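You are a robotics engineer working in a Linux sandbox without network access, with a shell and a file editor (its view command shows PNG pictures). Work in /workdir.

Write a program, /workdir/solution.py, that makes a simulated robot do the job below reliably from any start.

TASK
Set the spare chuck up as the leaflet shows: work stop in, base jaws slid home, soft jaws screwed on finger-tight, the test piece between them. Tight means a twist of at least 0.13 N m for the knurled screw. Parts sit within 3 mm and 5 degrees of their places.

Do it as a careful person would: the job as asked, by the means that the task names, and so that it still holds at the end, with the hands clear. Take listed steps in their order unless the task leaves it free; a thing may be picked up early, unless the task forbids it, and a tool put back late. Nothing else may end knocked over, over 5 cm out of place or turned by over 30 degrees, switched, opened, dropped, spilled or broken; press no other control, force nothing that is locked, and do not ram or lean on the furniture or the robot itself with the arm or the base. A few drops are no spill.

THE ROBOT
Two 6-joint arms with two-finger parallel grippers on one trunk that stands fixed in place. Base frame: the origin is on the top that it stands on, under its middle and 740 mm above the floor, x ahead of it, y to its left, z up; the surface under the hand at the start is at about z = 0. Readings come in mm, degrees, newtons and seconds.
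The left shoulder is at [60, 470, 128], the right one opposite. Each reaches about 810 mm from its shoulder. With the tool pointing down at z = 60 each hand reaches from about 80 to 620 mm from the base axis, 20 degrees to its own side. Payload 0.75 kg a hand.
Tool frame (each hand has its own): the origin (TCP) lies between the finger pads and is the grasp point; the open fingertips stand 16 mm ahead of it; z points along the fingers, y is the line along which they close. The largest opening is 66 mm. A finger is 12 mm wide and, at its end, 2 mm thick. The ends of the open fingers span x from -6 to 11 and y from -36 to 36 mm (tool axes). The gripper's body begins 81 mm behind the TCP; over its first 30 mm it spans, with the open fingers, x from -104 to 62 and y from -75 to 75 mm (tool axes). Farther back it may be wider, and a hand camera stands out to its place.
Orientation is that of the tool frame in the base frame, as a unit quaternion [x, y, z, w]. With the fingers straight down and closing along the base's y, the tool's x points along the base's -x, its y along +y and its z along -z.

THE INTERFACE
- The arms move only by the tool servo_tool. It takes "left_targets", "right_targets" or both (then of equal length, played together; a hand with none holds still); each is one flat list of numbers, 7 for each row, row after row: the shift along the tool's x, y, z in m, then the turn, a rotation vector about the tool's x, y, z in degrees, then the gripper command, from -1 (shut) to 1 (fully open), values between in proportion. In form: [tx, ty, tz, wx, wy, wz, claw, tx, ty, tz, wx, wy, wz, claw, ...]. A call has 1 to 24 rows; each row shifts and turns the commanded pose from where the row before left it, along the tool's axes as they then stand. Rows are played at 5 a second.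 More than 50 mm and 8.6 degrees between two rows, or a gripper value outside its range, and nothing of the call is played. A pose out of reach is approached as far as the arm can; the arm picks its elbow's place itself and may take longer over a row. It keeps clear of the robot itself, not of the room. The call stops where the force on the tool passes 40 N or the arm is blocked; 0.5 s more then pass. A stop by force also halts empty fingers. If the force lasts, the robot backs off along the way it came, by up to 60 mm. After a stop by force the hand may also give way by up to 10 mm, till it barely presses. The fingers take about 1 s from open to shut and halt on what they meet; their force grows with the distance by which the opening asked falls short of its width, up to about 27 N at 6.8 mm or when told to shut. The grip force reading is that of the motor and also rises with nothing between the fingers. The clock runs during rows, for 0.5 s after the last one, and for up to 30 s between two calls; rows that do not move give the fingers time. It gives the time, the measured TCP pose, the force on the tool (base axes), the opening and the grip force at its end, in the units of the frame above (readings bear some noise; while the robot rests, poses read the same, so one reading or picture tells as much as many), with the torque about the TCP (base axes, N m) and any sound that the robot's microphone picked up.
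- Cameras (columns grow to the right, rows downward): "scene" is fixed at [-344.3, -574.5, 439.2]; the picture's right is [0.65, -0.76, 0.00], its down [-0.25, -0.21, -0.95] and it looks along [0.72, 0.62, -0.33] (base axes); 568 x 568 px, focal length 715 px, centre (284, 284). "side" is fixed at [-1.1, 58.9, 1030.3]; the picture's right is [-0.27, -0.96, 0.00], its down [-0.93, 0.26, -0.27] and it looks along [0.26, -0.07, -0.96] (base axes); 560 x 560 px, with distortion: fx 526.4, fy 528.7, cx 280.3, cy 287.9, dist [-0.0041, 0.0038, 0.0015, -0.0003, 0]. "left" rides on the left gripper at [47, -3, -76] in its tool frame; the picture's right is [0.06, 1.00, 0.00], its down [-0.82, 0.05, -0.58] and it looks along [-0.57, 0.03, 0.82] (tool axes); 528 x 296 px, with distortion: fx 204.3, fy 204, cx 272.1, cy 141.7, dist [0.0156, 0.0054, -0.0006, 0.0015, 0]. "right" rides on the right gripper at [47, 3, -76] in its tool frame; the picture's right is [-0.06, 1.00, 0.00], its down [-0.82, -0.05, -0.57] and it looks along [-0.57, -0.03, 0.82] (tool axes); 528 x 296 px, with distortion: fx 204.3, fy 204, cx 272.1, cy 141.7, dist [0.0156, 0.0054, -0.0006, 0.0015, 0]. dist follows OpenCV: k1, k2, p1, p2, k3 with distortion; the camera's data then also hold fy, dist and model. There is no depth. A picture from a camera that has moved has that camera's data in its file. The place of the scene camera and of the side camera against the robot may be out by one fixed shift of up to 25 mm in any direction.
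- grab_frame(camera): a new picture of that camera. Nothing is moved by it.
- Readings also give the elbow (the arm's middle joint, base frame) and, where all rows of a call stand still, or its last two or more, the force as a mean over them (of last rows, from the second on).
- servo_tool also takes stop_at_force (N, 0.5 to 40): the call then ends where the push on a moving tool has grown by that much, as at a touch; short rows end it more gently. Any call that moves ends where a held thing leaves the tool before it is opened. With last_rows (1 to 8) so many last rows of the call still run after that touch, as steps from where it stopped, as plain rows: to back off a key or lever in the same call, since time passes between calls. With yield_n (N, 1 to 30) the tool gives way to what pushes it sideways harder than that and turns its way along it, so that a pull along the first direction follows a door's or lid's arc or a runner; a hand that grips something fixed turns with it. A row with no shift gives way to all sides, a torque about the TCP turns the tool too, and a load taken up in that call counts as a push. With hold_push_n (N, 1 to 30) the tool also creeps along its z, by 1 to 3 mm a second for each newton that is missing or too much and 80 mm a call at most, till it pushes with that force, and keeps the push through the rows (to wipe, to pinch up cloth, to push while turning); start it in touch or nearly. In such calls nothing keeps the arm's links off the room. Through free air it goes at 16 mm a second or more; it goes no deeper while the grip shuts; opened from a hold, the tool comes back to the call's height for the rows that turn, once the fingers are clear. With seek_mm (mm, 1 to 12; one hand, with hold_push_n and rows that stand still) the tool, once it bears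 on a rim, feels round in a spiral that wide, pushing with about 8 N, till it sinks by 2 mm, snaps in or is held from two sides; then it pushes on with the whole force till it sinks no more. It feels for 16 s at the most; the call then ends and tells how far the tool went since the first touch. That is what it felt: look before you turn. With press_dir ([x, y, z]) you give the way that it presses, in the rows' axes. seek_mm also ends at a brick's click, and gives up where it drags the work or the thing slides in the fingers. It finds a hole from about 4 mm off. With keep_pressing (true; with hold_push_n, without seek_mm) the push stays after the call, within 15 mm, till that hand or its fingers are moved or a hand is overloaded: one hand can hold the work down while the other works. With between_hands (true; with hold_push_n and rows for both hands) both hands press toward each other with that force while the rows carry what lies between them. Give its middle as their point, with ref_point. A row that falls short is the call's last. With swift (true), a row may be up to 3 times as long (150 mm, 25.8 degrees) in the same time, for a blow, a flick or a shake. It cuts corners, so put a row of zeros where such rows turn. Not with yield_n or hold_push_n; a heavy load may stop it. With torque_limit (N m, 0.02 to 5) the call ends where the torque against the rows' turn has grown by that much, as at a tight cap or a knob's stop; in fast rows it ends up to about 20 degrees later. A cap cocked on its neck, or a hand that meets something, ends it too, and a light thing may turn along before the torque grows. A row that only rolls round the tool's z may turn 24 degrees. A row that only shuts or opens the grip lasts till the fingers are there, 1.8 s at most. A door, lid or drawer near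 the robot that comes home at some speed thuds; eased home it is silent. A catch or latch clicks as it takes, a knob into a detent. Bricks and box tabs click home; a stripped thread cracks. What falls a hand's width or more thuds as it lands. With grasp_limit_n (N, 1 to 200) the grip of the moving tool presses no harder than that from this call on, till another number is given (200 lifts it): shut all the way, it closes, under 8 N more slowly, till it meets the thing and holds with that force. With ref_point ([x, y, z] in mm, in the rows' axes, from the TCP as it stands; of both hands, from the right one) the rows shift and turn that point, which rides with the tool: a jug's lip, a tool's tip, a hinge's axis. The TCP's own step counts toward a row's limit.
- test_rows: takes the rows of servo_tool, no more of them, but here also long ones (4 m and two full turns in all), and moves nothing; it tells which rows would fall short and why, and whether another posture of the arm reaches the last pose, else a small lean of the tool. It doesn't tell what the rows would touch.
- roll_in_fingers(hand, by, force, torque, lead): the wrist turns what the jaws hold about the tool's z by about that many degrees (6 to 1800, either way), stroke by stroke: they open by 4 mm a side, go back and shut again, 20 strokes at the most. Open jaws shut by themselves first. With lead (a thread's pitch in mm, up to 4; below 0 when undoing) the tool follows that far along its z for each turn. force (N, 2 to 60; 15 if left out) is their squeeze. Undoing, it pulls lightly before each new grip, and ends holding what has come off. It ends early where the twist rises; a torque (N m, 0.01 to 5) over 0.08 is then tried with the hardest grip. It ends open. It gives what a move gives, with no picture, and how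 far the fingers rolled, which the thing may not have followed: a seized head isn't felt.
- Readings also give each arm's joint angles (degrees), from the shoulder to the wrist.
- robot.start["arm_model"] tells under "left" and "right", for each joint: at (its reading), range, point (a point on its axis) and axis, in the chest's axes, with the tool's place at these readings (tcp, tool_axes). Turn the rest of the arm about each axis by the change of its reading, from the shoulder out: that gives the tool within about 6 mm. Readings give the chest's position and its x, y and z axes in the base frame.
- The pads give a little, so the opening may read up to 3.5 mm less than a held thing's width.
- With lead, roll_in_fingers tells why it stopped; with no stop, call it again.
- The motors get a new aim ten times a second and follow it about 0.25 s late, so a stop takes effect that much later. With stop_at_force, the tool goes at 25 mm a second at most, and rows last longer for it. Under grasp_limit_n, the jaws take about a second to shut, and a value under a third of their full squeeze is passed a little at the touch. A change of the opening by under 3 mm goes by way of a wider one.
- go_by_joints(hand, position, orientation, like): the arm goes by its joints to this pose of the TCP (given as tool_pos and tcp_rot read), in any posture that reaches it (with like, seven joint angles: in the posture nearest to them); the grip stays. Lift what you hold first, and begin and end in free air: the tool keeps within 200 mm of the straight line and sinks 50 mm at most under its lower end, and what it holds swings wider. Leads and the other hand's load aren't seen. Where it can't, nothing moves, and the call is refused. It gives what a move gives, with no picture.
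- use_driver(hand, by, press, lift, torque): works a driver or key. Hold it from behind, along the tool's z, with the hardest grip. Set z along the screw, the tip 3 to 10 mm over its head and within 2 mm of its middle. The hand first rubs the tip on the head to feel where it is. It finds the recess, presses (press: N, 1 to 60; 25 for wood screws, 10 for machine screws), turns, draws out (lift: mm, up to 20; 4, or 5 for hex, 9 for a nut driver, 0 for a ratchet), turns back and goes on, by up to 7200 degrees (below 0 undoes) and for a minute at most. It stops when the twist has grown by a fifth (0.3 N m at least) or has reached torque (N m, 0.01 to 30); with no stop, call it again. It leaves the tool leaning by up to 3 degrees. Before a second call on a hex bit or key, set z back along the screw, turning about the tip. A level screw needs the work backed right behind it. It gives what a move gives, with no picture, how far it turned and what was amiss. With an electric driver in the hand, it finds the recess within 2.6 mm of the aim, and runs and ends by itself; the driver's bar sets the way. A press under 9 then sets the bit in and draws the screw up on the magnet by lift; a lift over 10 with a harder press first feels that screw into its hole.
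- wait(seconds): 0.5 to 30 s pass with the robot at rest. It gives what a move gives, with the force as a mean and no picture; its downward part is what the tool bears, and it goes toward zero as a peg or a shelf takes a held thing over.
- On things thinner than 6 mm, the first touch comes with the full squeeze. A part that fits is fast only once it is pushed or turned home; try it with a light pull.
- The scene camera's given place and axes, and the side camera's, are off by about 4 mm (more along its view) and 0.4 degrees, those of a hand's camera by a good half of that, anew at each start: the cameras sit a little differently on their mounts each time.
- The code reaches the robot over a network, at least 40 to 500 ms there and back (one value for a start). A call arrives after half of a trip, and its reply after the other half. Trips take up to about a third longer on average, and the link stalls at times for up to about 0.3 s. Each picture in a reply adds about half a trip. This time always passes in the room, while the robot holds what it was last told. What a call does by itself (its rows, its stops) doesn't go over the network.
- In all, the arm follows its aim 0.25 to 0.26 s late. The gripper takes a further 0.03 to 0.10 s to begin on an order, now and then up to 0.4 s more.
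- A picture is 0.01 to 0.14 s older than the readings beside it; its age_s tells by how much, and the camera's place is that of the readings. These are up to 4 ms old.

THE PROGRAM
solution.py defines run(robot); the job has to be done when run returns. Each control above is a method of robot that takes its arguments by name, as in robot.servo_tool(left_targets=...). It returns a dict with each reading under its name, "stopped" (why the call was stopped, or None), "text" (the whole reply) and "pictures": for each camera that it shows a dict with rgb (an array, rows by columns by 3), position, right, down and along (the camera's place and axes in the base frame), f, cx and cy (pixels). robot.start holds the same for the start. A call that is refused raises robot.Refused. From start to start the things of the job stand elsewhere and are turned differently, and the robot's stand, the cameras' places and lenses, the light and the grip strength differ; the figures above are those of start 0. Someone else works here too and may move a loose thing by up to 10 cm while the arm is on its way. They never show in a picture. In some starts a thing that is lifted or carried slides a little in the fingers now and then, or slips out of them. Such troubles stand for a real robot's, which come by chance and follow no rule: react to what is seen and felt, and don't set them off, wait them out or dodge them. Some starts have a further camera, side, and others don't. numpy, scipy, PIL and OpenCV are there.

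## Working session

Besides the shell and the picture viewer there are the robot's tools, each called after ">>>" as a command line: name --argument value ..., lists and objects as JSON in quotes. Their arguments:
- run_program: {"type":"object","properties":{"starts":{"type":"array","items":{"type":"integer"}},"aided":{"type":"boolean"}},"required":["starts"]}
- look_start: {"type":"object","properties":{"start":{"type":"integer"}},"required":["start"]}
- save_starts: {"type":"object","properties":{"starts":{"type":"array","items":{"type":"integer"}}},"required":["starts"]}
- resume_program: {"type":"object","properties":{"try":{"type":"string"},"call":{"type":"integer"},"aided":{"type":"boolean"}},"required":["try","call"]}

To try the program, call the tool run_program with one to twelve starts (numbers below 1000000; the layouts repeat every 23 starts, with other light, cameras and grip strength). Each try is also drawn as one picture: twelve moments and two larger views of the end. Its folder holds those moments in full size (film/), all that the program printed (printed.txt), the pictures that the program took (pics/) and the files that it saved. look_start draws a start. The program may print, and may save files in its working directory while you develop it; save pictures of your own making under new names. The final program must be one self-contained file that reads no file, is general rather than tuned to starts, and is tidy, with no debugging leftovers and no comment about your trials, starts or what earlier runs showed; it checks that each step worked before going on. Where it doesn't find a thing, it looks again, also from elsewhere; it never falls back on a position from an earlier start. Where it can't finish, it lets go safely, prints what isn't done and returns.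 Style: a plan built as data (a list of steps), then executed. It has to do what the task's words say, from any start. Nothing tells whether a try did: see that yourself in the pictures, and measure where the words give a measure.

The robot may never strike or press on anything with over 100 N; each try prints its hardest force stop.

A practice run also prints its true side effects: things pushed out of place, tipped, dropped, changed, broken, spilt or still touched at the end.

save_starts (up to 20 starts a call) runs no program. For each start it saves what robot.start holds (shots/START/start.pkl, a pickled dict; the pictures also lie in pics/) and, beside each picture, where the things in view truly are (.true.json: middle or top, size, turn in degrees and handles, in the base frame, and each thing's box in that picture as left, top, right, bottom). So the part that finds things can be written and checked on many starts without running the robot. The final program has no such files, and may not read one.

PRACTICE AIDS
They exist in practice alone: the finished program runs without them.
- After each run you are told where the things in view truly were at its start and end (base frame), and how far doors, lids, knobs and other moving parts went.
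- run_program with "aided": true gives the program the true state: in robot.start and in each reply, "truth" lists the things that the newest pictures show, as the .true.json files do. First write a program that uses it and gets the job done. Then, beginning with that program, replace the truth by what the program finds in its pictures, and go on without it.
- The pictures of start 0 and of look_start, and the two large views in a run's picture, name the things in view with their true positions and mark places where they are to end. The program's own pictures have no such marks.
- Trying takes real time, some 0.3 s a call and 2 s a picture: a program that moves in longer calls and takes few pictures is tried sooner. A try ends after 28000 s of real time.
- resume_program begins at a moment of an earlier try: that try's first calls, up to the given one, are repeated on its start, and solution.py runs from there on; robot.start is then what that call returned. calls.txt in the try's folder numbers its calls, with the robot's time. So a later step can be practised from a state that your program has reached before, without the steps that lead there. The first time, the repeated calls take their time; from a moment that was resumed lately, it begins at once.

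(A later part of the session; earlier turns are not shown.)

```bash
cd /workdir && cat src/a_geo.py src/b_shape.py src/c_models.py
```

```text
from collections import namedtuple
from contextlib import suppress
from functools import cache
from itertools import product

import cv2
import numpy as np
from scipy.spatial import ConvexHull
from scipy.spatial.transform import Rotation


class Setback(Exception):
    """A step has gone wrong; another try may mend it."""


# ---------------------------------------------------------------- geometry
# Lengths are in mm, angles in degrees, poses are 4 x 4 matrices.

def frame(turn=None, place=(0, 0, 0)):
    pose = np.eye(4)
    if turn is not None:
        pose[:3, :3] = turn
    pose[:3, 3] = place
    return pose


def shift(x=0.0, y=0.0, z=0.0):
    return frame(place=(x, y, z))


def rot(x=0.0, y=0.0, z=0.0):
    """The pose that turns by a rotation vector."""
    return frame(cv2.Rodrigues(np.radians([x, y, z]).astype(float))[0])


def inv(pose):
    return frame(pose[:3, :3].T, -pose[:3, :3].T @ pose[:3, 3])


def apply(pose, points):
    return np.asarray(points, float) @ pose[:3, :3].T + pose[:3, 3]


def nudged(pose, step):
    """The pose shifted by step[:3] and turned by step[3:], along its own axes."""
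    return pose @ shift(*step[:3]) @ rot(*step[3:])


def gap(a, b):
    """The step that nudges pose a into pose b."""
    between = inv(a) @ b
    return np.r_[between[:3, 3], Rotation.from_matrix(between[:3, :3]).as_rotvec(degrees=True)]


def carried(a, b):
    """The matrix that turns a small nudge of pose a into that of pose b, when the two move as one."""
    between = inv(b) @ a
    turn = between[:3, :3]
    return np.block([[turn, np.radians(np.cross(between[:3, 3], turn.T).T)], [np.zeros((3, 3)), turn]])


def spread(*errors):
    """The covariance of independent errors."""
    return np.diag(np.square(np.array(errors, float)))


def grid(xs, ys, zs):
    return np.stack(np.meshgrid(xs, ys, zs), -1).reshape(-1, 3)


def unit(v):
    return v / np.maximum(np.linalg.norm(v, axis=-1, keepdims=True), 1e-9)


def norm(v):
    return np.linalg.norm(v, axis=-1)


def bearing(v):
    return float(np.degrees(np.arctan2(v[1], v[0])))


def wrapped(angle):
    return (angle + 180) % 360 - 180


def tilt(pose):
    return float(np.degrees(np.arccos(np.clip(pose[2, 2], -1, 1))))


# ---------------------------------------------------------------- shapes

class Shape:
    """A thing as a camera sees it: points along its edges, and the solids that hide them."""

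    def __init__(self, step=1.5, bevel=0.0):
        self.step, self.bevel = step, bevel
        self.points, self.ways, self.signs = np.zeros((0, 3)), np.zeros((0, 3)), np.zeros(0)
        self.solids, self.rounds = [], []

    def edge(self, points, ways, sign):
        """With sign 1 the left of the edge, seen from outside, is the brighter side; 0 leaves it open."""
        self.points = np.vstack([self.points, points])
        self.ways = np.vstack([self.ways, np.broadcast_to(ways, points.shape)])
        self.signs = np.r_[self.signs, np.broadcast_to(sign, len(points))]

    def spaced(self, length):
        count = max(2, round(length / self.step))
        return (np.arange(count) + 0.5) / count

    def lines(self, corners, closed=False, sign=0):
        corners = np.array(corners, float)
        for a, b in zip(corners if closed else corners[:-1], np.roll(corners, -1, 0)):
            way = unit(b - a)
            a, b = a + 0.6 * way, b - 0.6 * way
            self.edge(a + self.spaced(norm(b - a))[:, None] * (b - a), way, sign)

    def arc(self, x, y, z, radius, start=0, end=360, sign=0):
        angle = np.radians(start + (end - start) * self.spaced(np.radians(end - start) * max(radius, 4)))
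        c, s = np.cos(angle), np.sin(angle)
        self.edge(np.c_[x + radius * c, y + radius * s, z + 0 * c], np.c_[-s, c, 0 * c], sign)

    def prism(self, sides, z0, z1):
        """An upright convex solid; a side is the bearing of its normal and its distance from the origin."""
        angle, distance = np.array(sides, float).T
        walls = np.c_[np.cos(np.radians(angle)), np.sin(np.radians(angle)), 0 * angle, -distance]
        self.solids.append(np.vstack([walls, [0, 0, 1, -z1], [0, 0, -1, z0]]))

    def block(self, x0, x1, y0, y1, z0, z1):
        self.prism([(0, x1), (90, y1), (180, -x0), (270, -y0)], z0, z1)

    def cylinder(self, x, radius, z0, z1, outlined=True):
        self.prism([(a, 0.992 * radius + x * np.cos(np.radians(a))) for a in range(0, 360, 15)], z0, z1)
        if outlined:
            self.rounds.append((x, radius, z0 + (z1 - z0) * self.spaced(z1 - z0)))

    def extrusion(self, outline, depth):
        """The edges of a flat outline that is drawn out by the vector depth."""
        outline = np.array(outline, float)
        self.lines(outline, True)
        self.lines(outline + depth, True)
        for corner in outline:
            self.lines([corner, corner + depth])

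    def add(self, other, pose):
        self.edge(apply(pose, other.points), other.ways @ pose[:3, :3].T, other.signs)
        self.solids += [planes @ inv(pose) for planes in other.solids]

    def clearance(self, points):
        """How near the nearest of the points comes to the solids."""
        return min((points @ planes[:, :3].T + planes[:, 3]).max(1).min() for planes in self.solids)

    def hides(self, points, eye, margin):
        """Which points lie in or behind the solids, grown by margin, as seen from eye."""
        hidden = np.zeros(len(points), bool)
        for planes in self.solids:
            at_point = points @ planes[:, :3].T + planes[:, 3] - margin
            slope = eye @ planes[:, :3].T + planes[:, 3] - margin - at_point
            cut = -at_point / np.where(np.abs(slope) < 1e-9, 1e-9, slope)
            hidden |= np.where(slope < 0, cut, 0).max(1, initial=0) < np.where(slope < 0, 1, cut).min(1, initial=1)
        return hidden

    def seen_from(self, eye):
        """Points, directions and signs of the edges and round outlines in sight of eye."""
        points, ways, signs = [self.points], [self.ways], [self.signs]
        for x, radius, heights in self.rounds:
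            toward = eye[:2] - (x, 0)
            if norm(toward) > 1.05 * radius:
                for side in (-1, 1):
                    angle = np.arctan2(toward[1], toward[0]) + side * np.arccos(radius / norm(toward))
                    foot = (x + radius * np.cos(angle), radius * np.sin(angle))
                    points.append(np.c_[np.tile(foot, (len(heights), 1)), heights])
                    ways.append(np.tile((0.0, 0, 1), (len(heights), 1)))
                    signs.append(0 * heights)
        points, ways, signs = np.vstack(points), np.vstack(ways), np.concatenate(signs)
        shown = ~self.hides(points, eye, -0.15) & (np.abs((ways * unit(eye - points)).sum(1)) < 0.97)
        return points[shown], ways[shown], signs[shown]


class Toppled:
    """A shape that lies at a pose in a new frame."""

    def __init__(self, shape, pose):
        self.shape, self.pose, self.back, self.bevel = shape, pose, inv(pose), shape.bevel

    def clearance(self, points):
        return self.shape.clearance(apply(self.back, points))

    def hides(self, points, eye, margin):
        return self.shape.hides(apply(self.back, points), apply(self.back, eye), margin)

    def seen_from(self, eye):
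        points, ways, signs = self.shape.seen_from(apply(self.back, eye))
        return apply(self.pose, points), ways @ self.pose[:3, :3].T, signs
# ---------------------------------------------------------------- the things of the job
# Each has its origin in the middle of its foot. The -x end of a jaw faces the chuck's axis.

CHUCK_RADIUS, CHUCK_TOP, SLOT_FLOOR = 80.0, 70.0, 48.3
PLATE_HALF, PLATE_TOP = 100.0, 12.0
SLOTS = (180, 60, -60)
BASE_TOP, BASE_HOME, THREAD_X, PINS = 33.8, 60.0, 3.0, 7.2
SOFT_LOW, SOFT_TOP, SOFT_HOLE_X = 13.9, 29.85, 5.3
SHANK, SCREW_TOP, LEAD = 19.0, 41.0, 1.5
SPIGOT, STOP_TOP, RING_TOP = 18.0, 33.7, 48.0
HOLDER_TOP, HOLDER_PITCH = 24.0, 50.0
FINGER_EDGE = np.array([(19.13, 23.91, -35), (8.71, 0.77, 17.57), (-0.99, 0.12, 15.93), (-19.01, 5.01, -35)])
FINGER_HUMP = np.array([(30.6, 5, -50.6), (30.6, 15, -50.6)])


def chuck_shape():
    rim, hub, wall, rib, top = CHUCK_RADIUS, 29.9, 10.5, 7.5, CHUCK_TOP
    rim_gap, hub_gap = np.degrees(np.arcsin([wall / rim, wall / hub]))
    third = Shape(2.5)
    third.arc(0, 0, top, rim, rim_gap + 1, 119 - rim_gap)
    third.arc(0, 0, top, hub, 3 - hub_gap, hub_gap - 3)
    third.arc(0, 0, SLOT_FLOOR, rim, 1 - rim_gap, rim_gap - 1)
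    third.prism([(-90, -wall), (210, -wall)] + [(a, rim - 0.25) for a in range(12, 109, 8)], SLOT_FLOOR - 1, top)
    profile = [(hub, wall, top), (rim, wall, top), (rim, wall, 61.5), (rim, rib, 61.5), (rim, rib, 58.4),
               (rim, wall, 58.4), (rim, wall, SLOT_FLOOR)]
    for side in (-1, 1):
        for line in (profile, [(hub, rib, 61.5), (rim, rib, 61.5)]):
            third.lines([(np.sqrt(r * r - y * y), side * y, z) for r, y, z in line])
        third.arc(46.24, side * 41.66, top, 6.54, sign=-1)
    shape = Shape(2.5)
    for slot in SLOTS:
        shape.add(third, rot(z=slot))
    shape.arc(0, 0, top, 20.43)
    shape.cylinder(0, hub, SLOT_FLOOR - 1, top, outlined=False)
    shape.cylinder(0, rim, PLATE_TOP, SLOT_FLOOR, outlined=False)
    shape.prism([(side, PLATE_HALF) for side in range(0, 360, 90)], 0, PLATE_TOP)
    return shape


def base_shape():
    shape = Shape()
    half = [(9.93, 0.2), (9.93, 9.5), (6.5, 9.5), (6.5, 14.6), (9.93, 14.6), (9.93, BASE_TOP)]
    shape.extrusion([(-30.8, y, z) for y, z in half] + [(-30.8, -y, z) for y, z in half[::-1]], (61.6, 0, 0))
    for y, z0, z1 in ((9.93, 0.2, 9.5), (6.5, 1, 20), (9.93, 14.6, BASE_TOP)):
        shape.block(-30.8, 30.8, -y, y, z0, z1)
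    shape.step = 1.0
    shape.arc(THREAD_X, 0, BASE_TOP, 4.85)
    shape.lines([(-4.55, -4.25, BASE_TOP), (-4.55, 4.25, BASE_TOP), (-17.4, 0, BASE_TOP)], True, 1)
    for x in (-22, 22):
        shape.cylinder(x, 2.9, BASE_TOP, 39.3)
        shape.arc(x, 0, 39.6, 2.9)
    return shape


def soft_shape():
    shape = Shape()
    side = [(-31.45, 0.2), (31.45, 0.2), (31.45, SOFT_LOW), (-12, SOFT_LOW), (-12, SOFT_TOP), (-31.45, SOFT_TOP)]
    shape.extrusion([(x, -12.05, z) for x, z in side], (0, 24.1, 0))
    shape.block(-31.45, 31.45, -12.05, 12.05, 0.2, SOFT_LOW)
    shape.block(-31.45, -12, -12.05, 12.05, 0.2, SOFT_TOP)
    shape.step = 1.0
    shape.arc(SOFT_HOLE_X, 0, SOFT_LOW, 5.38, sign=-1)
    shape.arc(24.37, 0, SOFT_LOW, 3.1, sign=-1)
    return shape


def stop_shape():
    shape = Shape()
    for z, radius in ((STOP_TOP, 23.7), (SPIGOT + 0.2, 23.7), (0.7, 19.3)):
        shape.arc(0, 0, z, radius)
    shape.cylinder(0, 23.8, SPIGOT + 0.2, STOP_TOP - 0.3)
    shape.cylinder(0, 19.4, 1.2, SPIGOT + 1)
    return shape


def ring_shape():
    shape = Shape(bevel=0.4)
    shape.arc(0, 0, 47.3, 26.55)
    shape.arc(0, 0, 47.3, 20.1, sign=-1)
    shape.arc(0, 0, 1.0, 26.5)
    shape.cylinder(0, 26.5, 1.0, 46.9)
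    return shape


def screw_shape():
    shape = Shape(1.0)
    shape.arc(0, 0, SCREW_TOP, 8.75)
    shape.arc(0, 0, SCREW_TOP, 3.8)
    shape.arc(0, 0, SHANK + 0.2, 8.9)
    shape.cylinder(0, 8.9, SHANK + 0.2, SCREW_TOP - 0.3)
    shape.cylinder(0, 4.7, 1.0, SHANK + 1)
    shape.arc(0, 0, 0.7, 4.7)
    return shape


def holder_shape():
    shape = Shape(2.5)
    shape.extrusion([(-75, -20, 0.3), (75, -20, 0.3), (75, 20, 0.3), (-75, 20, 0.3)], (0, 0, HOLDER_TOP - 0.5))
    shape.block(-75, 75, -20, 20, 0.3, HOLDER_TOP - 0.2)
    return shape


def leaflet_shape():
    shape = Shape(5.0, bevel=1.0)
    face = shift(-96, 0, 1) @ rot(y=28)
    board = Shape(5.0)
    board.lines([(0, -210, 0), (0, -210, 297), (0, 210, 297), (0, 210, 0)], True)
    board.block(0, 3, -210, 210, 0, 297)
    shape.add(board, face)
    shape.block(-94, 96, -210, 210, 0, 2)
    return shape


def finger_points(points, side, opening):
    return (points + (0, opening / 2, 0)) * (1, side, 1)


def fingers_shape(opening):
    shape = Shape()
    for side in (-1, 1):
        shape.lines(finger_points(FINGER_EDGE, side, opening), sign=-side)
    return shape


def mast_shape():
    shape = Shape()
    for radius, top in ((50, 38), (36, 55), (32, 90), (20, 400)):
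        shape.cylinder(0, radius, 0, top, outlined=False)
    return shape


@cache
def hand_points(opening):
    """Points all over the fingers and the hand's body, in the tool's frame."""
    points = [grid(np.linspace(-30, 30, 4), np.linspace(-66, 66, 9), (-66, -95)),
              grid((45, 62), (-14, 14), (-68, -90)),
              grid(np.linspace(-104, -44, 5), (-27, -9, 9, 27), (-81, -130)),
              grid((-35, 0, 35), (-35, 0, 35), (-130, -165, -200))]
    for up in (0, 5, 10, 16, 24, 34, 46, 60):
        level = grid(np.linspace(-1 - 0.35 * up, 8.7 + 0.2 * up, 3), np.linspace(0, 2 + 0.44 * up, 3), 16.8 - up)
        points += [finger_points(level, side, opening) for side in (-1, 1)]
    return np.vstack(points)


def corners(kind):
    return grid((-0.5, 0.5), (-0.5, 0.5), (0, 1)) * kind.size


def toppled(kind, turn, hold):
    """A kind of thing that has fallen over by a quarter turn."""
    box = apply(turn, corners(kind))
    pose = shift(*-box.mean(0)[:2], -box[:, 2].min()) @ turn
    return Kind(kind.name, Toppled(kind.shape, pose), tuple(np.ptp(box, axis=0)), False, hold, kind)


# size: length, width and height; hold: the x at which the fingers take it, and from which z down to which;
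# righted: what a quarter turn back makes of a toppled thing.
Kind = namedtuple("Kind", "name shape size round hold righted", defaults=[None, None])
CHUCK = Kind("chuck", chuck_shape(), (160, 160, CHUCK_TOP), True)
LEAFLET = Kind("leaflet", leaflet_shape(), (192, 420, 265), False)
MAST = Kind("mast", mast_shape(), (100, 100, 400), True)
HOLDER = Kind("screw holder", holder_shape(), (150, 40, HOLDER_TOP), False)
STOP = Kind("work stop", stop_shape(), (48, 48, STOP_TOP), True, (0, STOP_TOP, 21.5))
BASE = Kind("base jaw", base_shape(), (62, 20, BASE_TOP), False, (0, BASE_TOP, 24))
SOFT = Kind("soft jaw", soft_shape(), (63, 24, SOFT_TOP), False, (-9, SOFT_LOW + 4, 3))
SCREW = Kind("knurled screw", screw_shape(), (18, 18, SCREW_TOP), True, (0, SCREW_TOP, 22.5))
RING = Kind("test piece", ring_shape(), (53, 53, RING_TOP), True, (0, RING_TOP, 30))
BASE_ON_END = toppled(BASE, rot(y=90), (0, 38, 24))
SOFT_ON_END = toppled(SOFT, rot(y=-90), (2, 34, 24))
STANDING = [STOP, BASE, SOFT, HOLDER, RING]
TOPPLED = [toppled(SCREW, rot(y=90), (12, 18, 2.5)), toppled(RING, rot(y=90), (4, 34, 18)),
           BASE_ON_END, toppled(BASE_ON_END, rot(y=90) @ rot(z=90), (3, 20, 3)),
           SOFT_ON_END, *[toppled(SOFT_ON_END, rot(y=90) @ rot(z=side), (-17, 22, 5)) for side in (90, -90)]]
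STOCK = {STOP.name: 1, BASE.name: 3, SOFT.name: 3, HOLDER.name: 1, SCREW.name: 3, RING.name: 1}
```

```bash
cd /workdir && cat src/d_view.py src/e_arm.py
```

```text
# ---------------------------------------------------------------- pictures

class View:
    """A picture with its lens, its colour gradients and the mask of the pixels that show the room."""

    def __init__(self, picture):
        self.focal = np.array([picture["f"], picture.get("fy", picture["f"])], float)
        self.centre = np.array([picture["cx"], picture["cy"]], float)
        self.dist = np.array(picture.get("dist", np.zeros(5)), float)
        turn = np.array([picture["right"], picture["down"], picture["along"]]).T
        self.pose = frame(Rotation.from_matrix(turn).as_matrix(), picture["position"])
        self.rgb = cv2.GaussianBlur(np.asarray(picture["rgb"], np.float32), (0, 0), 0.6)
        self.grad = gradients(self.rgb)
        self.free = np.zeros(self.rgb.shape[:2], np.uint8)
        self.free[3:-3, 3:-3] = 1

    def project(self, points):
        """Pixels of points in the camera's frame."""
        flat = np.clip(points[..., :2] / np.maximum(points[..., 2:], 1e-3), -4, 4)
        x, y = flat[..., 0], flat[..., 1]
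        r = x * x + y * y
        k1, k2, p1, p2, k3 = self.dist
        swell = 1 + r * (k1 + r * (k2 + r * k3))
        return self.centre + self.focal * np.stack([x * swell + 2 * p1 * x * y + p2 * (r + 2 * x * x),
                                                    y * swell + 2 * p2 * x * y + p1 * (r + 2 * y * y)], -1)

    def rays(self, pixels):
        """Directions, in the camera's frame, of the rays through pixels."""
        lens = np.array([[self.focal[0], 0, self.centre[0]], [0, self.focal[1], self.centre[1]], [0, 0, 1]])
        flat = cv2.undistortPoints(np.array(pixels, float).reshape(-1, 1, 2), lens, self.dist)[:, 0]
        return np.c_[flat, np.ones(len(flat))]

    def shows(self, pixels):
        return sample(self.free, pixels, cv2.INTER_NEAREST) > 0

    def mask_fingers(self, tool, opening):
        mask = np.zeros_like(self.free)
        for side in (-1, 1):
            edge = finger_points(np.vstack([FINGER_EDGE, FINGER_HUMP]), side, opening)
            back, tip, heel, inner, hump, beyond = self.project(apply(tool, edge))
            root = heel + 500 * unit(inner - heel)
            for corners in ([tip, heel, root, tip + 900 * unit(back - tip)],
                            [hump, hump + 900 * unit(beyond - hump), root]):
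                cv2.fillPoly(mask, [np.rint(corners).astype(np.int32)], 1)
        self.free[cv2.dilate(mask, np.ones((7, 7), np.uint8)) > 0] = 0

    def outline(self, shape, pose, blockers=()):
        """Points, pixels, normals and signs of the edges in sight; poses are in the camera's frame."""
        points, ways, signs = shape.seen_from(inv(pose)[:3, 3])
        spots = apply(pose, points)
        pixels = self.project(spots)
        along = self.project(spots + 0.1 * ways @ pose[:3, :3].T) - pixels
        keep = self.shows(pixels) & (spots[:, 2] > 15)
        for other, place in blockers:
            back = inv(place)
            keep[keep] = ~other.hides(apply(back, spots[keep]), back[:3, 3], 1.0)
        along = unit(along[keep])
        return points[keep], pixels[keep], np.c_[along[:, 1], -along[:, 0]], signs[keep]

    def edges_near(self, pixels, normals, signs, reach):
        """How far along its normal each pixel is from the likeliest edge, and that edge's strength."""
        steps = np.arange(-np.ceil(reach) - 0.5, np.ceil(reach) + 0.6, 0.5)
        ways = np.c_[-normals[:, 1], normals[:, 0]]
        spots = (pixels[:, None, None] + steps[:, None, None] * normals[:, None, None]
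                 + np.array([-1.0, 0, 1])[:, None] * ways[:, None, None])
        gx, gy = (sample(g, spots).mean(2) for g in self.grad)
        across = gx * normals[:, :1, None] + gy * normals[:, 1:, None]
        strength = norm(across)
        before, here, after = strength[:, :-2], strength[:, 1:-1], strength[:, 2:]
        peak = (here >= before) & (here > after) & (here > 2.5)
        peak &= here > 1.7 * norm(gx * ways[:, :1, None] + gy * ways[:, 1:, None])[:, 1:-1]
        peak &= signs[:, None] * across.sum(2)[:, 1:-1] >= 0
        merit = peak * here / (here + 15) * np.exp(-(steps[1:-1] / reach) ** 2)
        best = np.arange(len(pixels)), merit.argmax(1)
        bend = np.minimum(before[best] - 2 * here[best] + after[best], -1e-6)
        offset = steps[1:-1][best[1]] + np.clip(0.25 * (before[best] - after[best]) / bend, -0.5, 0.5)
        return offset, here[best] * peak[best]

    def fit(self, shape, prior, doubt, start=None, blockers=(), reaches=(5, 3.5, 2.5, 1.5, 1.5)):
        """Pull a shape onto the picture's edges; doubt is the covariance of the prior, in the shape's axes."""
        pose = prior if start is None else start
        stiffness = np.linalg.inv(doubt)
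        for reach in reaches:
            points, pixels, normals, signs = self.outline(shape, pose, blockers)
            if len(points) < 12:
                return Fit(pose)
            offset, strength = self.edges_near(pixels, normals, signs, reach)
            found = pixels + offset[:, None] * normals
            blur = shape.bevel * self.focal[0] / apply(pose, points)[:, 2]
            for _ in range(3):
                now = self.project(apply(pose, points))
                miss = ((found - now) * normals).sum(1)
                slope = np.stack([((self.project(apply(pose @ probe, points)) - now) * normals).sum(1)
                                  for probe in PROBES], 1) / PROBE
                weight = strength / (strength + 8) / ((0.3 * reach) ** 2 + blur ** 2 + miss ** 2) / 3
                known = slope.T @ (weight[:, None] * slope)
                pull = slope.T @ (weight * miss) + stiffness @ gap(pose, prior)
                pose = nudged(pose, np.linalg.solve(known + stiffness, pull))
        hits = (strength > 0) & (np.abs(miss) < 0.7 + blur)
        facing = (normals @ COMPASS.T) ** 4
        return Fit(pose, hits.mean(), hits.sum(), (hits @ facing / (facing.sum(0) + 2)).min(), known)

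    def search(self, shape, poses, reach, blockers=(), keep=3):
        """Slide each pose over the picture by up to reach pixels; gives the best matches, the best first."""
        maps = cv2.copyMakeBorder(grain(self.grad, self.free), *[reach] * 4, cv2.BORDER_CONSTANT)
        windows = np.lib.stride_tricks.sliding_window_view(maps, (2 * reach + 1,) * 2, (0, 1))
        matches = []
        for pose in poses:
            points, pixels, normals, _ = self.outline(shape, pose, blockers)
            if len(points) < 12:
                continue
            some = slice(None, None, 1 + len(points) // 250)
            (col, row), (nx, ny) = np.rint(pixels[some]).astype(int).T, normals[some].T
            blend = np.c_[nx * nx - ny * ny, 2 * nx * ny].astype(np.float32)
            score = np.tensordot(blend, windows[row, col], 2) / (len(col) + 10)
            down, right = np.unravel_index(score.argmax(), score.shape)
            middle = apply(pose, points.mean(0))
            moved = self.rays(self.project(middle) + (right - reach, down - reach))[0] * middle[2]
            matches.append((score.max(), shift(*(moved - middle)) @ pose))
        return [pose for _, pose in sorted(matches, key=lambda match: -match[0])[:keep]]

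    def from_above(self, height):
        """The grain of the picture as laid on a level plane, in a grid of cells round the camera."""
        cells = np.stack(np.meshgrid(CELLS + self.pose[0, 3], CELLS + self.pose[1, 3], height), -1)[:, :, 0]
        pixels = self.project(apply(inv(self.pose), cells))
        return grain(gradients(sample(self.rgb, pixels)), self.shows(pixels))

    def spots(self, shape, turns, keep=5):
        """The poses on the table at which the top edges of a shape match the picture best, the best first."""
        points, ways, _ = shape.seen_from(np.array([0, 0, 400.0]))
        levels = np.rint(points[:, 2] / 12)
        scores = np.zeros((len(turns), len(CELLS), len(CELLS)), np.float32)
        half = int(norm(points[:, :2]).max() / CELL) + 1
        for level in np.unique(levels):
            some = levels == level
            maps = self.from_above(np.median(points[some, 2]))
            for score, turn in zip(scores, turns):
                col, row, _ = np.rint(apply(rot(z=turn), points[some]) / CELL).astype(int).T + half
                nx, ny, _ = apply(rot(z=turn + 90), ways[some]).T
                for k, blend in enumerate((nx * nx - ny * ny, 2 * nx * ny)):
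                    stencil = np.zeros((2 * half + 1,) * 2, np.float32)
                    np.add.at(stencil, (row, col), blend / len(points))
                    score += cv2.filter2D(maps[..., k], -1, stencil, borderType=cv2.BORDER_CONSTANT)
        best = scores.max(0)
        peaks = np.argwhere((best == cv2.dilate(best, np.ones((13, 13)))) & (best > 0.17))
        return [shift(*CELLS[[col, row]] + self.pose[:2, 3]) @ rot(z=turns[scores[:, row, col].argmax()])
                for row, col in sorted(peaks, key=lambda peak: -best[tuple(peak)])[:keep]]


CELL = 2.0
CELLS = np.arange(-340, 340, CELL)
COMPASS = np.array([rot(z=angle)[:2, 0] for angle in range(0, 180, 15)])
# share: the part of the edge points that hit an edge; weakest: the same for the direction that does worst.
Fit = namedtuple("Fit", "pose share hits weakest known", defaults=[0.0, 0, 0.0, None])
PROBE = 0.01
PROBES = [nudged(np.eye(4), step) for step in PROBE * np.eye(6)]


def best_of(fits):
    return max(fits, key=lambda fit: fit.share, default=Fit(np.eye(4)))


def sample(image, pixels, how=cv2.INTER_CUBIC):
    grid = np.asarray(pixels, np.float32).reshape(len(pixels), -1, 2)
    return cv2.remap(image, grid, None, how).reshape(pixels.shape[:-1] + image.shape[2:])


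def gradients(image):
    return [cv2.Scharr(image, -1, 1 - k, k, scale=1 / 32) for k in (0, 1)]


def grain(grad, free):
    """Two maps whose blend by the doubled angle of a normal tells how well an edge there agrees with it."""
    gx, gy = grad
    maps = np.dstack([(gx * gx - gy * gy).sum(2), 2 * (gx * gy).sum(2)])
    maps *= (free / (norm(maps) + 60))[..., None]
    return cv2.GaussianBlur(maps.astype(np.float32), (0, 0), 1.2)


# ---------------------------------------------------------------- the arms

SHOULDERS = {"left": (60, 470, 128), "right": (60, -470, 128)}
MOUNTS = {"left": shift(47.04, -2.85, -75.69) @ rot(-28.07, -26.44, 83.63),
          "right": shift(47.02, 2.94, -75.89) @ rot(-26.85, -28.52, 90.23)}
UPPER_ARM, FOREARM, HAND = np.array([59.55, 0, 300]), 300.0, 199.8
LINKS = [shift(), shift(), shift(*UPPER_ARM), shift(z=FOREARM), shift(), shift(z=HAND)]
AXES = (2, 1, 1, 2, 1, 2)
FOREARM_POINTS = grid((-32, 0, 32), (-32, 0, 32), range(90, 331, 30))
LOWEST, HIGHEST = np.array([[-150, -100, 12, -120, 10, -174], [150, 69, 170, 120, 125, 174]])
STIFFNESS = np.radians([170e3, 400e3, 640e3, 90e3, 150e3, 50e3])  # N mm for each degree
LEARNING = np.array([0.1, 0.5, 0.25, 0.1, 0.1, 0.1])
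BUILD_DOUBT = spread(25, 25, 10, 0.7, 0.7, 2, 0.5, 1.5, 1.5, 3, 3, 3, 0.5, 0.3, 0.7, 0.2, 0.2, 0.2)
ROW_SHIFT, ROW_TURN, ROW_ROLL, ROWS = 45.0, 8.2, 23.0, 24
WIDEST = 66.0


class Linkage:
    """An arm's geometry, with errors in its foot, joints and camera that sightings of the chuck bring out."""

    def __init__(self, side, reserve):
        self.foot, self.mount = shift(*SHOULDERS[side]), MOUNTS[side]
        self.reach = norm(UPPER_ARM) + FOREARM - reserve
        self.errors, self.doubt, self.trim = np.zeros(18), BUILD_DOUBT, np.eye(4)
        self.sightings = []

    def frames(self, joints):
        """The poses of the foot, the six joints (the last of which is the tool) and the camera."""
        poses = [self.trim @ nudged(self.foot, self.errors[:6])]
        for link, axis, angle in zip(LINKS, AXES, joints + self.errors[6:12]):
            poses.append(poses[-1] @ link @ rot(*angle * np.eye(3)[axis]))
        return poses + [nudged(poses[-1], self.errors[12:]) @ self.mount]

    def tool(self, joints):
        return self.frames(joints)[-2]

    def solve(self, tool):
        """The joints for a pose; where it is too far off, the tool leans to get there."""
        tool = inv(self.trim @ nudged(self.foot, self.errors[:6])) @ tool
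        place, upper = tool[:3, 3], norm(UPPER_ARM)
        lean = max(0.0, arccos(tool[:3, 2] @ unit(place)) - corner(norm(place), HAND, self.reach))
        tool = rot(*lean * unit(np.cross(tool[:3, 2], place))) @ tool
        wrist = place - HAND * tool[:3, 2]
        span, crook = min(norm(wrist), self.reach), arccos(UPPER_ARM[2] / upper)
        shoulder = arccos(unit(wrist)[2]) - corner(upper, span, FOREARM) - crook
        elbow = 180 - corner(upper, FOREARM, span) + crook
        rest = inv(rot(z=bearing(wrist)) @ rot(y=shoulder + elbow)) @ tool
        joints = (bearing(wrist), shoulder, elbow,
                  bearing(rest[:2, 2]), arccos(rest[2, 2]), bearing((-rest[2, 0], rest[2, 1])))
        return wrapped(joints - self.errors[6:12])

    def slack(self, tool):
        """How much farther the wrist could be stretched out from this pose."""
        return self.reach - norm(apply(inv(self.trim @ nudged(self.foot, self.errors[:6])) @ tool, (0, 0, -HAND)))

    def slopes(self, joints, pose):
        """How a pose that rides with the camera moves with each of the errors."""
        poses = self.frames(joints)
        return np.column_stack([carried(poses[0], pose)]
                               + [carried(joint, pose)[:, 3 + axis] for joint, axis in zip(poses[1:], AXES)]
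                               + [carried(poses[-2], pose)])

    def doubt_at(self, joints, pose):
        slopes = self.slopes(joints, pose)
        return slopes @ self.doubt @ slopes.T + spread(0.6, 0.6, 0.6, 0.15, 0.15, 0.15)

    def learn(self, joints, fit, chuck):
        """Take in that the camera, at these joints, saw the chuck as the fit says."""
        weight = np.linalg.solve(np.eye(6) + fit.known @ spread(0.25, 0.25, 0.3, 0.08, 0.08, 0.08), fit.known)
        self.sightings.append((joints, fit.pose, weight))
        self.trim = np.eye(4)
        for _ in range(4 if len(self.sightings) < 8 else 1):
            known = np.linalg.inv(BUILD_DOUBT)
            pull = -known @ self.errors
            for angles, seen, weight in self.sightings:
                seems = self.frames(angles)[-1] @ seen
                slopes, miss = self.slopes(angles, seems), gap(seems, chuck)
                known += slopes.T @ weight @ slopes
                pull += slopes.T @ weight @ miss
            self.doubt = np.linalg.inv(known)
            self.errors = self.errors + self.doubt @ pull
        self.trim = chuck @ inv(self.frames(joints)[-1] @ fit.pose)


class Arm:
    """Moves one arm in the room's frame, making up for the sag and friction of its joints."""

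    def __init__(self, robot, side):
        self.robot, self.side = robot, side
        self.drawn, self.built = Linkage(side, 0), Linkage(side, 3.3)
        self.aim, self.claw, self.sag = None, 1.0, np.zeros(6)
        self.held = self.grasp = self.width = self.halt = None
        self.mount_gaps, self.load_seen = [], False
        self.read(robot.start)
        self.bias = self.tool_behind(View(robot.start["pictures"][side]))[:3, 3] - self.reading("tool_pos")

    def reading(self, name):
        return np.array(self.reply[f"{self.side}_{name}"], float)

    def read(self, reply):
        self.reply = reply
        turn = Rotation.from_quat(self.reading("tcp_rot")).as_matrix()
        self.joints = self.drawn.solve(frame(turn, self.reading("tool_pos")))
        self.opening = float(self.reading("opening"))

    @property
    def tool(self):
        return self.built.tool(self.joints)

    @property
    def load(self):
        return self.tool @ self.grasp

    def grips(self):
        return -4.5 < self.opening - self.width < 2

    def body(self, tool, opening):
        """Points all over the hand and the forearm, with the tool at this pose."""
        forearm = self.built.frames(self.built.solve(tool))[3]
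        return np.vstack([apply(tool, hand_points(round(opening))), apply(forearm, FOREARM_POINTS)])

    def bulk(self, tool):
        """The same with the fingers as they are, and their load."""
        load = [apply(tool @ self.grasp, corners(self.held.kind))] if self.held else []
        return np.vstack([self.body(tool, self.opening), *load])

    def tool_behind(self, view):
        return view.pose @ inv(self.drawn.mount)

    def picture(self):
        """A new view from the hand's camera, with the fingers masked out."""
        view = View(self.robot.grab_frame(camera=self.side)["pictures"][self.side])
        self.joints = self.drawn.solve(shift(*-self.bias) @ self.tool_behind(view))
        if len(self.mount_gaps) < 5 and self.opening > WIDEST - 2:
            self.find_mount(view)
        view.mask_fingers(inv(self.built.mount), self.opening)
        view.pose = self.built.frames(self.joints)[-1]
        return view

    def find_mount(self, view):
        """Tell from the outline of the open fingers where the camera truly sits."""
        drawn, fingers = inv(self.drawn.mount), fingers_shape(WIDEST)
        fit = max((view.fit(fingers, drawn, spread(2, 2, 2.5, 0.2, 0.2, 0.2), reaches=first + (7, 5, 3, 2, 1.5))
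                   for first in ((), (14, 10))), key=lambda fit: fit.share)
        if fit.share > 0.5:
            self.mount_gaps.append(gap(drawn, fit.pose))
            self.built.mount = inv(nudged(drawn, np.median(self.mount_gaps, 0)))

    def droop(self, joints):
        """By how much the joints hang behind their aim, and how far friction holds them either side of that."""
        out = norm((self.drawn.tool(joints) - self.drawn.foot)[:2, 3])
        return (self.sag + (0, -0.003 * out, -0.3, 0, 0, 0),
                np.array([0.16, 0.3 + 0.0018 * out, 0.35, 0.17, 0.24, 0.2]))

    def take_aim(self):
        """Rows count from the commanded pose: make that a known one, where the arm stands."""
        aim = np.clip(self.joints + self.droop(self.joints)[0], LOWEST, HIGHEST)
        pose = self.drawn.tool(aim)
        try:
            self.read(self.robot.go_by_joints(hand=self.side, position=pose[:3, 3].tolist(),
                                              orientation=Rotation.from_matrix(pose[:3, :3]).as_quat().tolist()))
        except self.robot.Refused:
            pass
        self.aim = aim

    def play(self, aims, rest=0, **options):
        """Send the aim through these joints; tells whether it got to their end."""
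        rows, pose = [], self.drawn.tool(self.aim)
        for aim in np.clip(aims, LOWEST, HIGHEST):
            while True:
                ahead = aim
                while (size := row_size(step := gap(pose, self.drawn.tool(ahead)))) > 1:
                    ahead = self.aim + (ahead - self.aim) / (size + 0.02)
                rows.append(np.round([*step[:3] / 1000, *step[3:], self.claw], 8))
                pose, self.aim = nudged(pose, step), ahead
                if ahead is aim:
                    break
        rows += [[0] * 6 + [self.claw]] * rest
        for first in range(0, len(rows), ROWS):
            targets = {f"{self.side}_targets": np.ravel(rows[first:first + ROWS]).tolist()}
            self.read(self.robot.servo_tool(**targets, **options))
            self.halt = self.reply["stopped"]
            if self.halt:
                self.take_aim()
            if self.held and not self.grips():
                raise Setback(f"the {self.held.kind.name} has slipped from the fingers")
            if self.halt:
                return False
        return True

    def follow(self, path, **options):
        """Lead the joints along a path, each ahead of its friction."""
        aims, way = [], np.zeros(6)
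        for before, joints in zip([self.joints, *path], path):
            way = np.clip(way + (joints - before) / 0.1, -1, 1)
            droop, friction = self.droop(joints)
            aims.append(joints + droop + way * friction)
        return self.play(aims, **options)

    def pushing(self, tool, force):
        """The joints to ask for so that the tool, at this pose, pushes with the force."""
        joints = self.built.solve(tool)
        levers = np.degrees(self.built.slopes(joints, frame(place=tool[:3, 3]))[:3, 6:12])
        return joints + np.asarray(force, float) @ levers / STIFFNESS

    def line(self, goal, pace, force=(0, 0, 0)):
        """Joints along the straight way to a pose, pace mm apart."""
        start = self.tool
        step = gap(start, goal)
        count = int(max(norm(step[:3]) / pace, norm(step[3:]) / 6)) + 1
        return [self.pushing(nudged(start, step * (k + 1) / count), force) for k in range(count)]

    def run(self, path):
        """Follow a path through free air."""
        if not self.follow(path, rest=1):
            raise Setback(f"the {self.side} arm was stopped: {self.halt}")
        self.sag += LEARNING * np.clip(np.clip(path[-1], LOWEST, HIGHEST) - self.joints, -1, 1)

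    def move(self, goal, pace=12.0):
        self.run(self.line(goal, pace))

    def settle(self, goal, across, upright, pace=7.0):
        """Move until the tool stands within so many mm of the goal, across and in height."""
        for _ in range(4):
            miss = (goal - self.tool)[:3, 3]
            if norm(miss[:2]) < across and abs(miss[2]) < upright and norm(gap(self.tool, goal)[3:]) < 1:
                break
            self.move(goal, pace)

    def press(self, goal, force, pace=2.0, **options):
        """Move toward a pose that something may stand in the way of."""
        return self.follow(self.line(goal, pace, force), rest=1, **options)

    def stir(self, goal, force, offsets):
        """Keep pressing toward a pose while sliding through small offsets from it."""
        return self.follow([self.pushing(shift(*offset) @ goal, force + 1.5 * unit(offset))
                            for offset in [*offsets, np.zeros(3)]], rest=1)

    def roll(self, angle, pace=ROW_ROLL, **options):
        """Turn the last joint alone, pace degrees in each row."""
        turns = np.linspace(0, angle, int(abs(angle) / pace) + 2)[1:]
        return abs(angle) < 1 or self.play(self.aim + turns[:, None] * np.eye(6)[5], **options)

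    def part_fingers(self, opening):
        """Ask for an opening from the next move on."""
        self.claw = 2 * opening / WIDEST - 1

    def grip(self, opening):
        self.part_fingers(opening)
        self.play([self.aim])


def row_size(step):
    if norm(step[:5]) < 1e-8:
        return abs(step[5]) / ROW_ROLL
    return max(norm(step[:3]) / ROW_SHIFT, norm(step[3:]) / ROW_TURN)


def arccos(value):
    return float(np.degrees(np.arccos(np.clip(value, -1, 1))))


def corner(a, b, opposite):
    """The angle between the sides a and b of a triangle."""
    return arccos((a * a + b * b - opposite * opposite) / (2 * a * b))
```

```bash
cd /workdir && cat src/f_bench.py src/g_find.py
```

```text
# ---------------------------------------------------------------- what is where

DOWN = rot(y=180)
WORKSPACE = np.array([260.0, 30, CHUCK_TOP])
ON_TABLE = spread(8, 8, 0.3, 0.1, 0.1, 8)
LEANING = spread(8, 8, 4, 10, 10, 8)
IN_PLACE = spread(2, 2, 0.5, 0.3, 0.3, 2)
IN_FINGERS = spread(1.5, 0.4, 1.5, 0.6, 2.5, 0.6)
SLID_IN_FINGERS = spread(8, 0.5, 8, 0.8, 20, 0.8)
PADS = shift(3, 0, 10)
WIDE_REACHES = (8, 6, 5, 3.5, 2.5, 1.5, 1.5)


class Thing:
    def __init__(self, kind, pose, doubt=ON_TABLE):
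        self.kind, self.pose, self.doubt = kind, pose, doubt
        self.origin, self.fitted = pose, False

    @property
    def middle(self):
        return apply(self.pose, (0, 0, self.kind.size[2] / 2))

    @property
    def top(self):
        return apply(self.pose, corners(self.kind))[:, 2].max()

    @property
    def tall(self):
        return self.kind.size[2] > CHUCK_TOP

    def clearance(self, points):
        return self.kind.shape.clearance(apply(inv(self.pose), points)) - 8 * (self.kind is LEAFLET)

    def distance(self, points):
        """How far points are from the thing, seen from above."""
        flat, half = apply(inv(self.pose), points)[..., :2], np.array(self.kind.size[:2]) / 2
        return norm(flat) - half[0] if self.kind.round else norm(np.maximum(np.abs(flat) - half, 0))


class Bench:
    """The arms and the things before them: keeps track of the things and takes the hands safely among them."""

    def __init__(self, robot):
        self.robot = robot
        self.arms = [Arm(robot, side) for side in SHOULDERS]
        self.mast, self.chuck = Thing(MAST, np.eye(4)), Thing(CHUCK, shift(*WORKSPACE[:2]))
        self.things = [self.mast]

    def blockers(self, view, thing):
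        return [(other.kind.shape, inv(view.pose) @ other.pose) for other in self.things
                if other is not thing and other.distance(thing.middle) < 130]

    def look(self, arm):
        """Take a picture, and tell from it where the hand is by the chuck and how the load lies in the hand."""
        view = arm.picture()
        if arm.held:
            self.see_load(arm, view)
        if norm(self.chuck.middle - view.pose[:3, 3]) < 260:
            fit = view.fit(CHUCK.shape, inv(view.pose) @ self.chuck.pose,
                           arm.built.doubt_at(arm.joints, self.chuck.pose), blockers=self.blockers(view, self.chuck))
            if fit.share > 0.45 and fit.hits > 25:
                arm.built.learn(arm.joints, fit, self.chuck.pose)
                view.pose = arm.built.frames(arm.joints)[-1]
        return view

    def see_load(self, arm, view):
        back, shape = inv(view.pose) @ arm.tool, arm.held.kind.shape
        prior, carry = back @ arm.grasp, carried(PADS, arm.grasp)
        fit = view.fit(shape, prior, carry @ IN_FINGERS @ carry.T, reaches=(7, 5, 3.5, 2.5, 1.5, 1.5))
        if fit.share < 0.66:
            guesses = [back @ PADS @ shift(z=slip) @ rot(y=swing) @ inv(PADS) @ arm.grasp
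                       for slip in (-4, 0, 4, 8) for swing in range(-32, 33, 4)]
            fit = best_of([fit] + [view.fit(shape, prior, carry @ SLID_IN_FINGERS @ carry.T, start, (), WIDE_REACHES)
                                   for start in view.search(shape, guesses, 22, keep=6)])
        arm.load_seen = fit.share > 0.42
        if arm.load_seen:
            arm.grasp = inv(back) @ fit.pose
        arm.held.pose = arm.load

    def match(self, arm, view, thing, doubt, reach):
        """The best fit of a thing within reach pixels of where it is thought to be."""
        shape, blockers, fits = thing.kind.shape, self.blockers(view, thing), []
        for turn in (0, 180) if thing.kind is BASE else (0,):
            pose = thing.pose @ rot(z=turn)
            prior, leeway = inv(view.pose) @ pose, doubt + arm.built.doubt_at(arm.joints, pose)
            twists = [0] if thing.kind.round else np.sqrt(doubt[5, 5]) * np.linspace(-2, 2, 9)
            guesses = [prior @ rot(z=twist) for twist in twists]
            starts = [prior] + (view.search(shape, guesses, reach, blockers) if reach else [])
            fits += [view.fit(shape, prior, leeway, start, blockers) for start in starts]
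        return best_of(fits)

    def measure(self, arm, thing, doubt):
        """Bring a thing's pose up to date from a new picture or two; tells whether it was there."""
        for back in (0, 15):
            if back:
                arm.move(shift(z=back) @ arm.tool)
            view = self.look(arm)
            fit = self.match(arm, view, thing, doubt, 20)
            if fit.share > 0.45:
                thing.pose = view.pose @ fit.pose
                return True
        return False

    def off_plate(self, pose):
        """How far outside the chuck's plate a pose is."""
        return np.abs((inv(self.chuck.pose) @ pose)[:2, 3]).max() - PLATE_HALF

    def clearance(self, points, but=None):
        return min(thing.clearance(points) for thing in self.things if thing is not but)

    def outlook(self, arm, target, distance, roll=0):
        """A pose from which the hand's camera looks at a point, as steeply as the arm allows."""
        toward = shift(*target) @ rot(z=bearing(target - arm.built.foot[:3, 3]))
        for slant in (15, 25, 5, 35, 45, 55):
            tool = toward @ rot(y=-slant) @ DOWN @ shift(z=-distance) @ rot(z=90 + roll) @ inv(arm.built.mount)
            joints = arm.built.solve(tool)
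            if arm.built.slack(tool) > 5 and (LOWEST < joints).all() and (joints < HIGHEST).all():
                break
        return tool

    def skimming(self, arm, tool):
        """The pose, at the height at which arm and load safely pass over what stands near them."""
        points = arm.bulk(tool)
        ground = np.full(len(points), 0 if arm.held else CHUCK_TOP)
        for thing in self.things:
            if thing is not arm.held and not thing.tall:
                ground = np.maximum(ground, thing.top - 2 * np.maximum(thing.distance(points) - 22, 0))
        return shift(z=(ground + 22 - points[:, 2]).max()) @ tool

    def raised(self, arm, tool):
        return max(tool, self.skimming(arm, tool), key=lambda pose: pose[2, 3])

    def passing(self, arm, tool):
        """A pose on the way, drawn aside from tall things; a load goes no higher than it has to."""
        tool = self.skimming(arm, tool) if arm.held else self.raised(arm, tool)
        for _, thing in product(range(5), self.things):
            if thing.tall and (lack := 18 - thing.clearance(arm.bulk(tool))) > 0:
                tool = shift(min(lack, 25) * np.sign((self.chuck.pose - thing.pose)[0, 3])) @ tool
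        return self.raised(arm, tool)

    def travel(self, arm, goal):
        """Go up, across and down to a pose."""
        if arm.aim is None:
            arm.take_aim()
        under, over = self.raised(arm, arm.tool), self.raised(arm, goal)
        start, end = arm.built.solve(under), arm.built.solve(over)
        count = int(max(norm((over - under)[:3, 3]) / 25, np.abs(end - start).max() / 8))
        across = [joints + wrapped(arm.built.solve(self.passing(arm, arm.built.tool(joints))) - joints)
                  for joints in np.linspace(start, end, count + 2)[1:-1]]
        down = [arm.built.solve(shift(z=z) @ goal) for z in np.arange(0, (over - goal)[2, 3], 15)[::-1]]
        arm.run([start, *across, end, *down])

    def park(self, arm):
        x, y, _ = SHOULDERS[arm.side]
        rest = shift(x + 220, 0.85 * y, 230) @ DOWN
        if norm(gap(arm.tool, rest)[:3]) > 30:
            self.travel(arm, rest)

    def make_way(self, arm):
        for other in self.arms:
            if other is not arm:
                self.park(other)


# ---------------------------------------------------------------- finding things

# Each sweep gives the hand's x, the ys at which it looks, and whether it looks inward (1) or outward (-1).
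SWEEPS = [(270, (460, 380, 300, 220, 140, 60, -60, -140, -220, -300, -380), 1),
          (210, (500, 420, 340, 260, 180, 100, -100, -180, -260, -340, -420, -500), 1),
          (290, (400, 300, 200, 100, 10, -100, -200, -300, -400), -1)]


class Scout:
    """Finds the chuck, tunes the arms on it, and finds the parts that lie about."""

    def __init__(self, bench):
        self.bench, self.chuck_views = bench, []
        self.kinds, self.lost = STANDING, None

    def overviews(self):
        bench = self.bench
        for camera in ("scene", "side"):
            if camera in bench.robot.start["pictures"]:
                yield View(bench.robot.start["pictures"][camera])
        for arm in bench.arms:
            bench.make_way(arm)
            for roll in (0, 70, -70):
                bench.travel(arm, bench.outlook(arm, WORKSPACE, 300, roll))
                yield arm.picture()

    def find_chuck(self):
        bench = self.bench
        for view in self.overviews():
            guesses = [inv(view.pose) @ shift(*WORKSPACE[:2] + (x, y)) for x in (-90, 0, 90) for y in (-80, 0, 80)]
            fit = best_of(view.fit(CHUCK.shape, pose, spread(30, 30, 30, 1, 1, 10), reaches=WIDE_REACHES)
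                          for pose in view.search(CHUCK.shape, guesses, 50))
            if fit.share > 0.4:
                bench.chuck = Thing(CHUCK, set_down(view, view.pose @ fit.pose, CHUCK_TOP))
                bench.things = [bench.mast, bench.chuck]
                if all(self.calibrate(arm) for arm in bench.arms[::-1]):
                    over = bench.chuck.pose @ shift(z=CHUCK_TOP) @ DOWN
                    offsets = [(over - arm.drawn.tool(arm.built.solve(over)))[:2, 3] for arm in bench.arms]
                    bench.mast.pose = shift(*np.mean(offsets, 0))
                    self.find_leaflet()
                    return
        raise Setback("the chuck can't be found")

    def calibrate(self, arm):
        """Learn an arm's errors from views of the chuck; tells whether it was seen."""
        bench, chuck = self.bench, self.bench.chuck.pose
        bench.make_way(arm)
        for distance, roll in ((270, 0), (190, 70), (190, -70)):
            bench.travel(arm, bench.outlook(arm, apply(chuck, (0, 0, CHUCK_TOP)), distance, roll))
            view = arm.picture()
            prior, doubt = inv(view.pose) @ chuck, arm.built.doubt_at(arm.joints, chuck)
            guesses = [prior @ shift(z=z) @ rot(z=turn) for z in (-10, 0, 10) for turn in range(-12, 13, 6)]
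            fit = best_of(view.fit(CHUCK.shape, prior, doubt, start, (), WIDE_REACHES)
                          for start in view.search(CHUCK.shape, guesses, 70))
            if fit.share > 0.5:
                if not any(other.built.sightings for other in bench.arms):
                    chuck[:] = shift(*(view.pose @ fit.pose)[:2, 3]) @ rot(z=bearing(chuck[:, 0]))
                arm.built.learn(arm.joints, fit, chuck)
                view.pose = arm.built.frames(arm.joints)[-1]
                self.chuck_views.append(view)
            if not arm.built.sightings:
                return False
        return True

    def find_leaflet(self):
        """The leaflet stands behind the chuck, where the hands have to keep clear of it."""
        chuck, sights = self.bench.chuck.pose, []
        for view in self.chuck_views:
            prior, blockers = inv(view.pose) @ chuck @ shift(270), [(CHUCK.shape, inv(view.pose) @ chuck)]
            guesses = [prior @ shift(x, y) @ rot(z=turn)
                       for x, y, turn in product((-20, 0, 20), range(-125, 126, 25), (-4, 0, 4))]
            for start in view.search(LEAFLET.shape, guesses, 14, blockers):
                fit = view.fit(LEAFLET.shape, prior, spread(30, 60, 1, 0.3, 0.3, 5), start, blockers, WIDE_REACHES)
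                if fit.weakest > 0.5:
                    sights.append((fit.weakest * fit.hits, view.pose @ fit.pose))
        if sights:
            self.bench.things.append(Thing(LEAFLET, max(sights, key=lambda sight: sight[0])[1]))

    def lose(self, thing):
        """Forget where a part is; a screw may have been moved along with its holder."""
        kin = (SCREW, HOLDER) if thing.kind is SCREW else ()
        self.bench.things = [other for other in self.bench.things
                             if other is not thing and (other.fitted or other.kind not in kin)]
        self.kinds, self.lost = STANDING + TOPPLED, thing

    def loose(self, kind):
        """A part of this kind that isn't in the chuck yet."""
        def at_hand():
            return [thing for thing in self.bench.things if thing.kind.name == kind.name and not thing.fitted]

        if self.lost or not at_hand():
            self.survey()
        if not at_hand():
            raise Setback(f"no {kind.name} can be found")
        return min(at_hand(), key=lambda thing: norm(thing.middle - self.bench.chuck.middle))

    def lookouts(self):
        """Arms and poses to look from: first at the place where a part was lost, then all over the table."""
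        bench, first = self.bench, max(SWEEPS[0][1])
        if self.lost:
            spot, first = self.lost.middle * (1, 1, 0), self.lost.middle[1]
            arm = min(bench.arms, key=lambda arm: norm(spot - SHOULDERS[arm.side]))
            for roll in (0, 70, -70):
                yield arm, bench.outlook(arm, spot, 250, roll)
        for x, ys, way in SWEEPS:
            for y in sorted(ys, key=lambda y: (y * first < 0, abs(y - way * np.sign(y) * 40 - first))):
                yield bench.arms[y < 0], shift(x, y, 210) @ rot(z=-90 * way * np.sign(y)) @ DOWN

    def survey(self):
        """Take pictures with the hands' cameras until no part is missing."""
        bench, glimpses, found = self.bench, [], []
        for arm, tool in self.lookouts():
            if not missing(bench.things + found):
                break
            bench.make_way(arm)
            arm.part_fingers(WIDEST)
            bench.travel(arm, bench.passing(arm, tool))
            view = arm.picture()
            glimpses += self.scan(arm, view, self.guesses(view))
            found = self.sift(glimpses)
        bench.things += found
        self.lost = None

    def guesses(self, view):
        """Missing things that a picture hints at; one that has fallen may lie on the plate or lean on its edge."""
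        bench, fallen = self.bench, self.kinds is not STANDING
        if self.lost and self.lost.pose[2, 3] > HOLDER_TOP:
            yield Thing(self.lost.kind, self.lost.pose, LEANING)
        for kind in self.kinds:
            if kind.name in missing(bench.things):
                spots = view.spots(kind.shape, [0] if kind.round else range(0, 360, 6))
                for spot, floor in product(spots, (0, PLATE_TOP) if fallen else (0,)):
                    pose = set_down(view, spot, kind.size[2], floor)
                    thing = Thing(kind, pose, LEANING if fallen and bench.off_plate(pose) < 30 else ON_TABLE)
                    if (bench.off_plate(pose) < 0) == (floor > 0) and not overlap(thing, bench.things):
                        yield thing

    def scan(self, arm, view, guesses):
        """The guesses that a picture bears out, each with the weight of the evidence."""
        glimpses = []
        for thing in guesses:
            fit = self.bench.match(arm, view, thing, thing.doubt, 0)
            whole = len(thing.kind.shape.seen_from(inv(fit.pose)[:3, 3])[0])
            weight = min(fit.share, fit.hits / (0.9 * whole + 1), fit.weakest + 0.17) - 0.42
            floor, thing.pose = thing.pose[2, 3], view.pose @ fit.pose
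            if thing.doubt is ON_TABLE:
                thing.pose = set_down(view, thing.pose, thing.kind.size[2], floor)
            if weight > 0:
                glimpses.append((weight, thing))
            if thing.kind is HOLDER and fit.share > 0.5:
                holes = [thing.pose @ shift(k * HOLDER_PITCH, 0, HOLDER_TOP - SHANK) for k in (-1, 0, 1)]
                glimpses += self.scan(arm, view, [Thing(SCREW, hole) for hole in holes])
        return glimpses

    def sift(self, glimpses):
        """The best attested things that there is room and stock for."""
        def evidence(thing):
            return sum(weight for weight, other in glimpses
                       if other.kind is thing.kind and norm(other.middle - thing.middle) < 8)

        found = []
        for _, thing in sorted(glimpses, key=lambda glimpse: -glimpse[0] - evidence(glimpse[1])):
            known = self.bench.things + found
            if evidence(thing) > 0.2 and thing.kind.name in missing(known) and not overlap(thing, known):
                found.append(thing)
        return found


def missing(things):
    return [name for name, count in STOCK.items() if sum(thing.kind.name == name for thing in things) < count]


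def overlap(thing, others):
    """Whether a thing's middle would be inside one of the others, where it doesn't belong."""
    in_seat = thing.kind is SCREW or thing.pose[2, 3] > HOLDER_TOP
    return any(other.distance(thing.middle) < 5 for other in others if other.kind is thing.kind or not in_seat)


def set_down(view, pose, height, floor=0.0):
    """The upright pose on a floor that shows its point at this height on the same ray as the pose does."""
    eye = view.pose[:3, 3]
    ray = apply(pose, (0, 0, height)) - eye
    return shift(*(eye + ray * (floor + height - eye[2]) / ray[2])[:2], floor) @ rot(z=bearing(pose[:, 0]))
```

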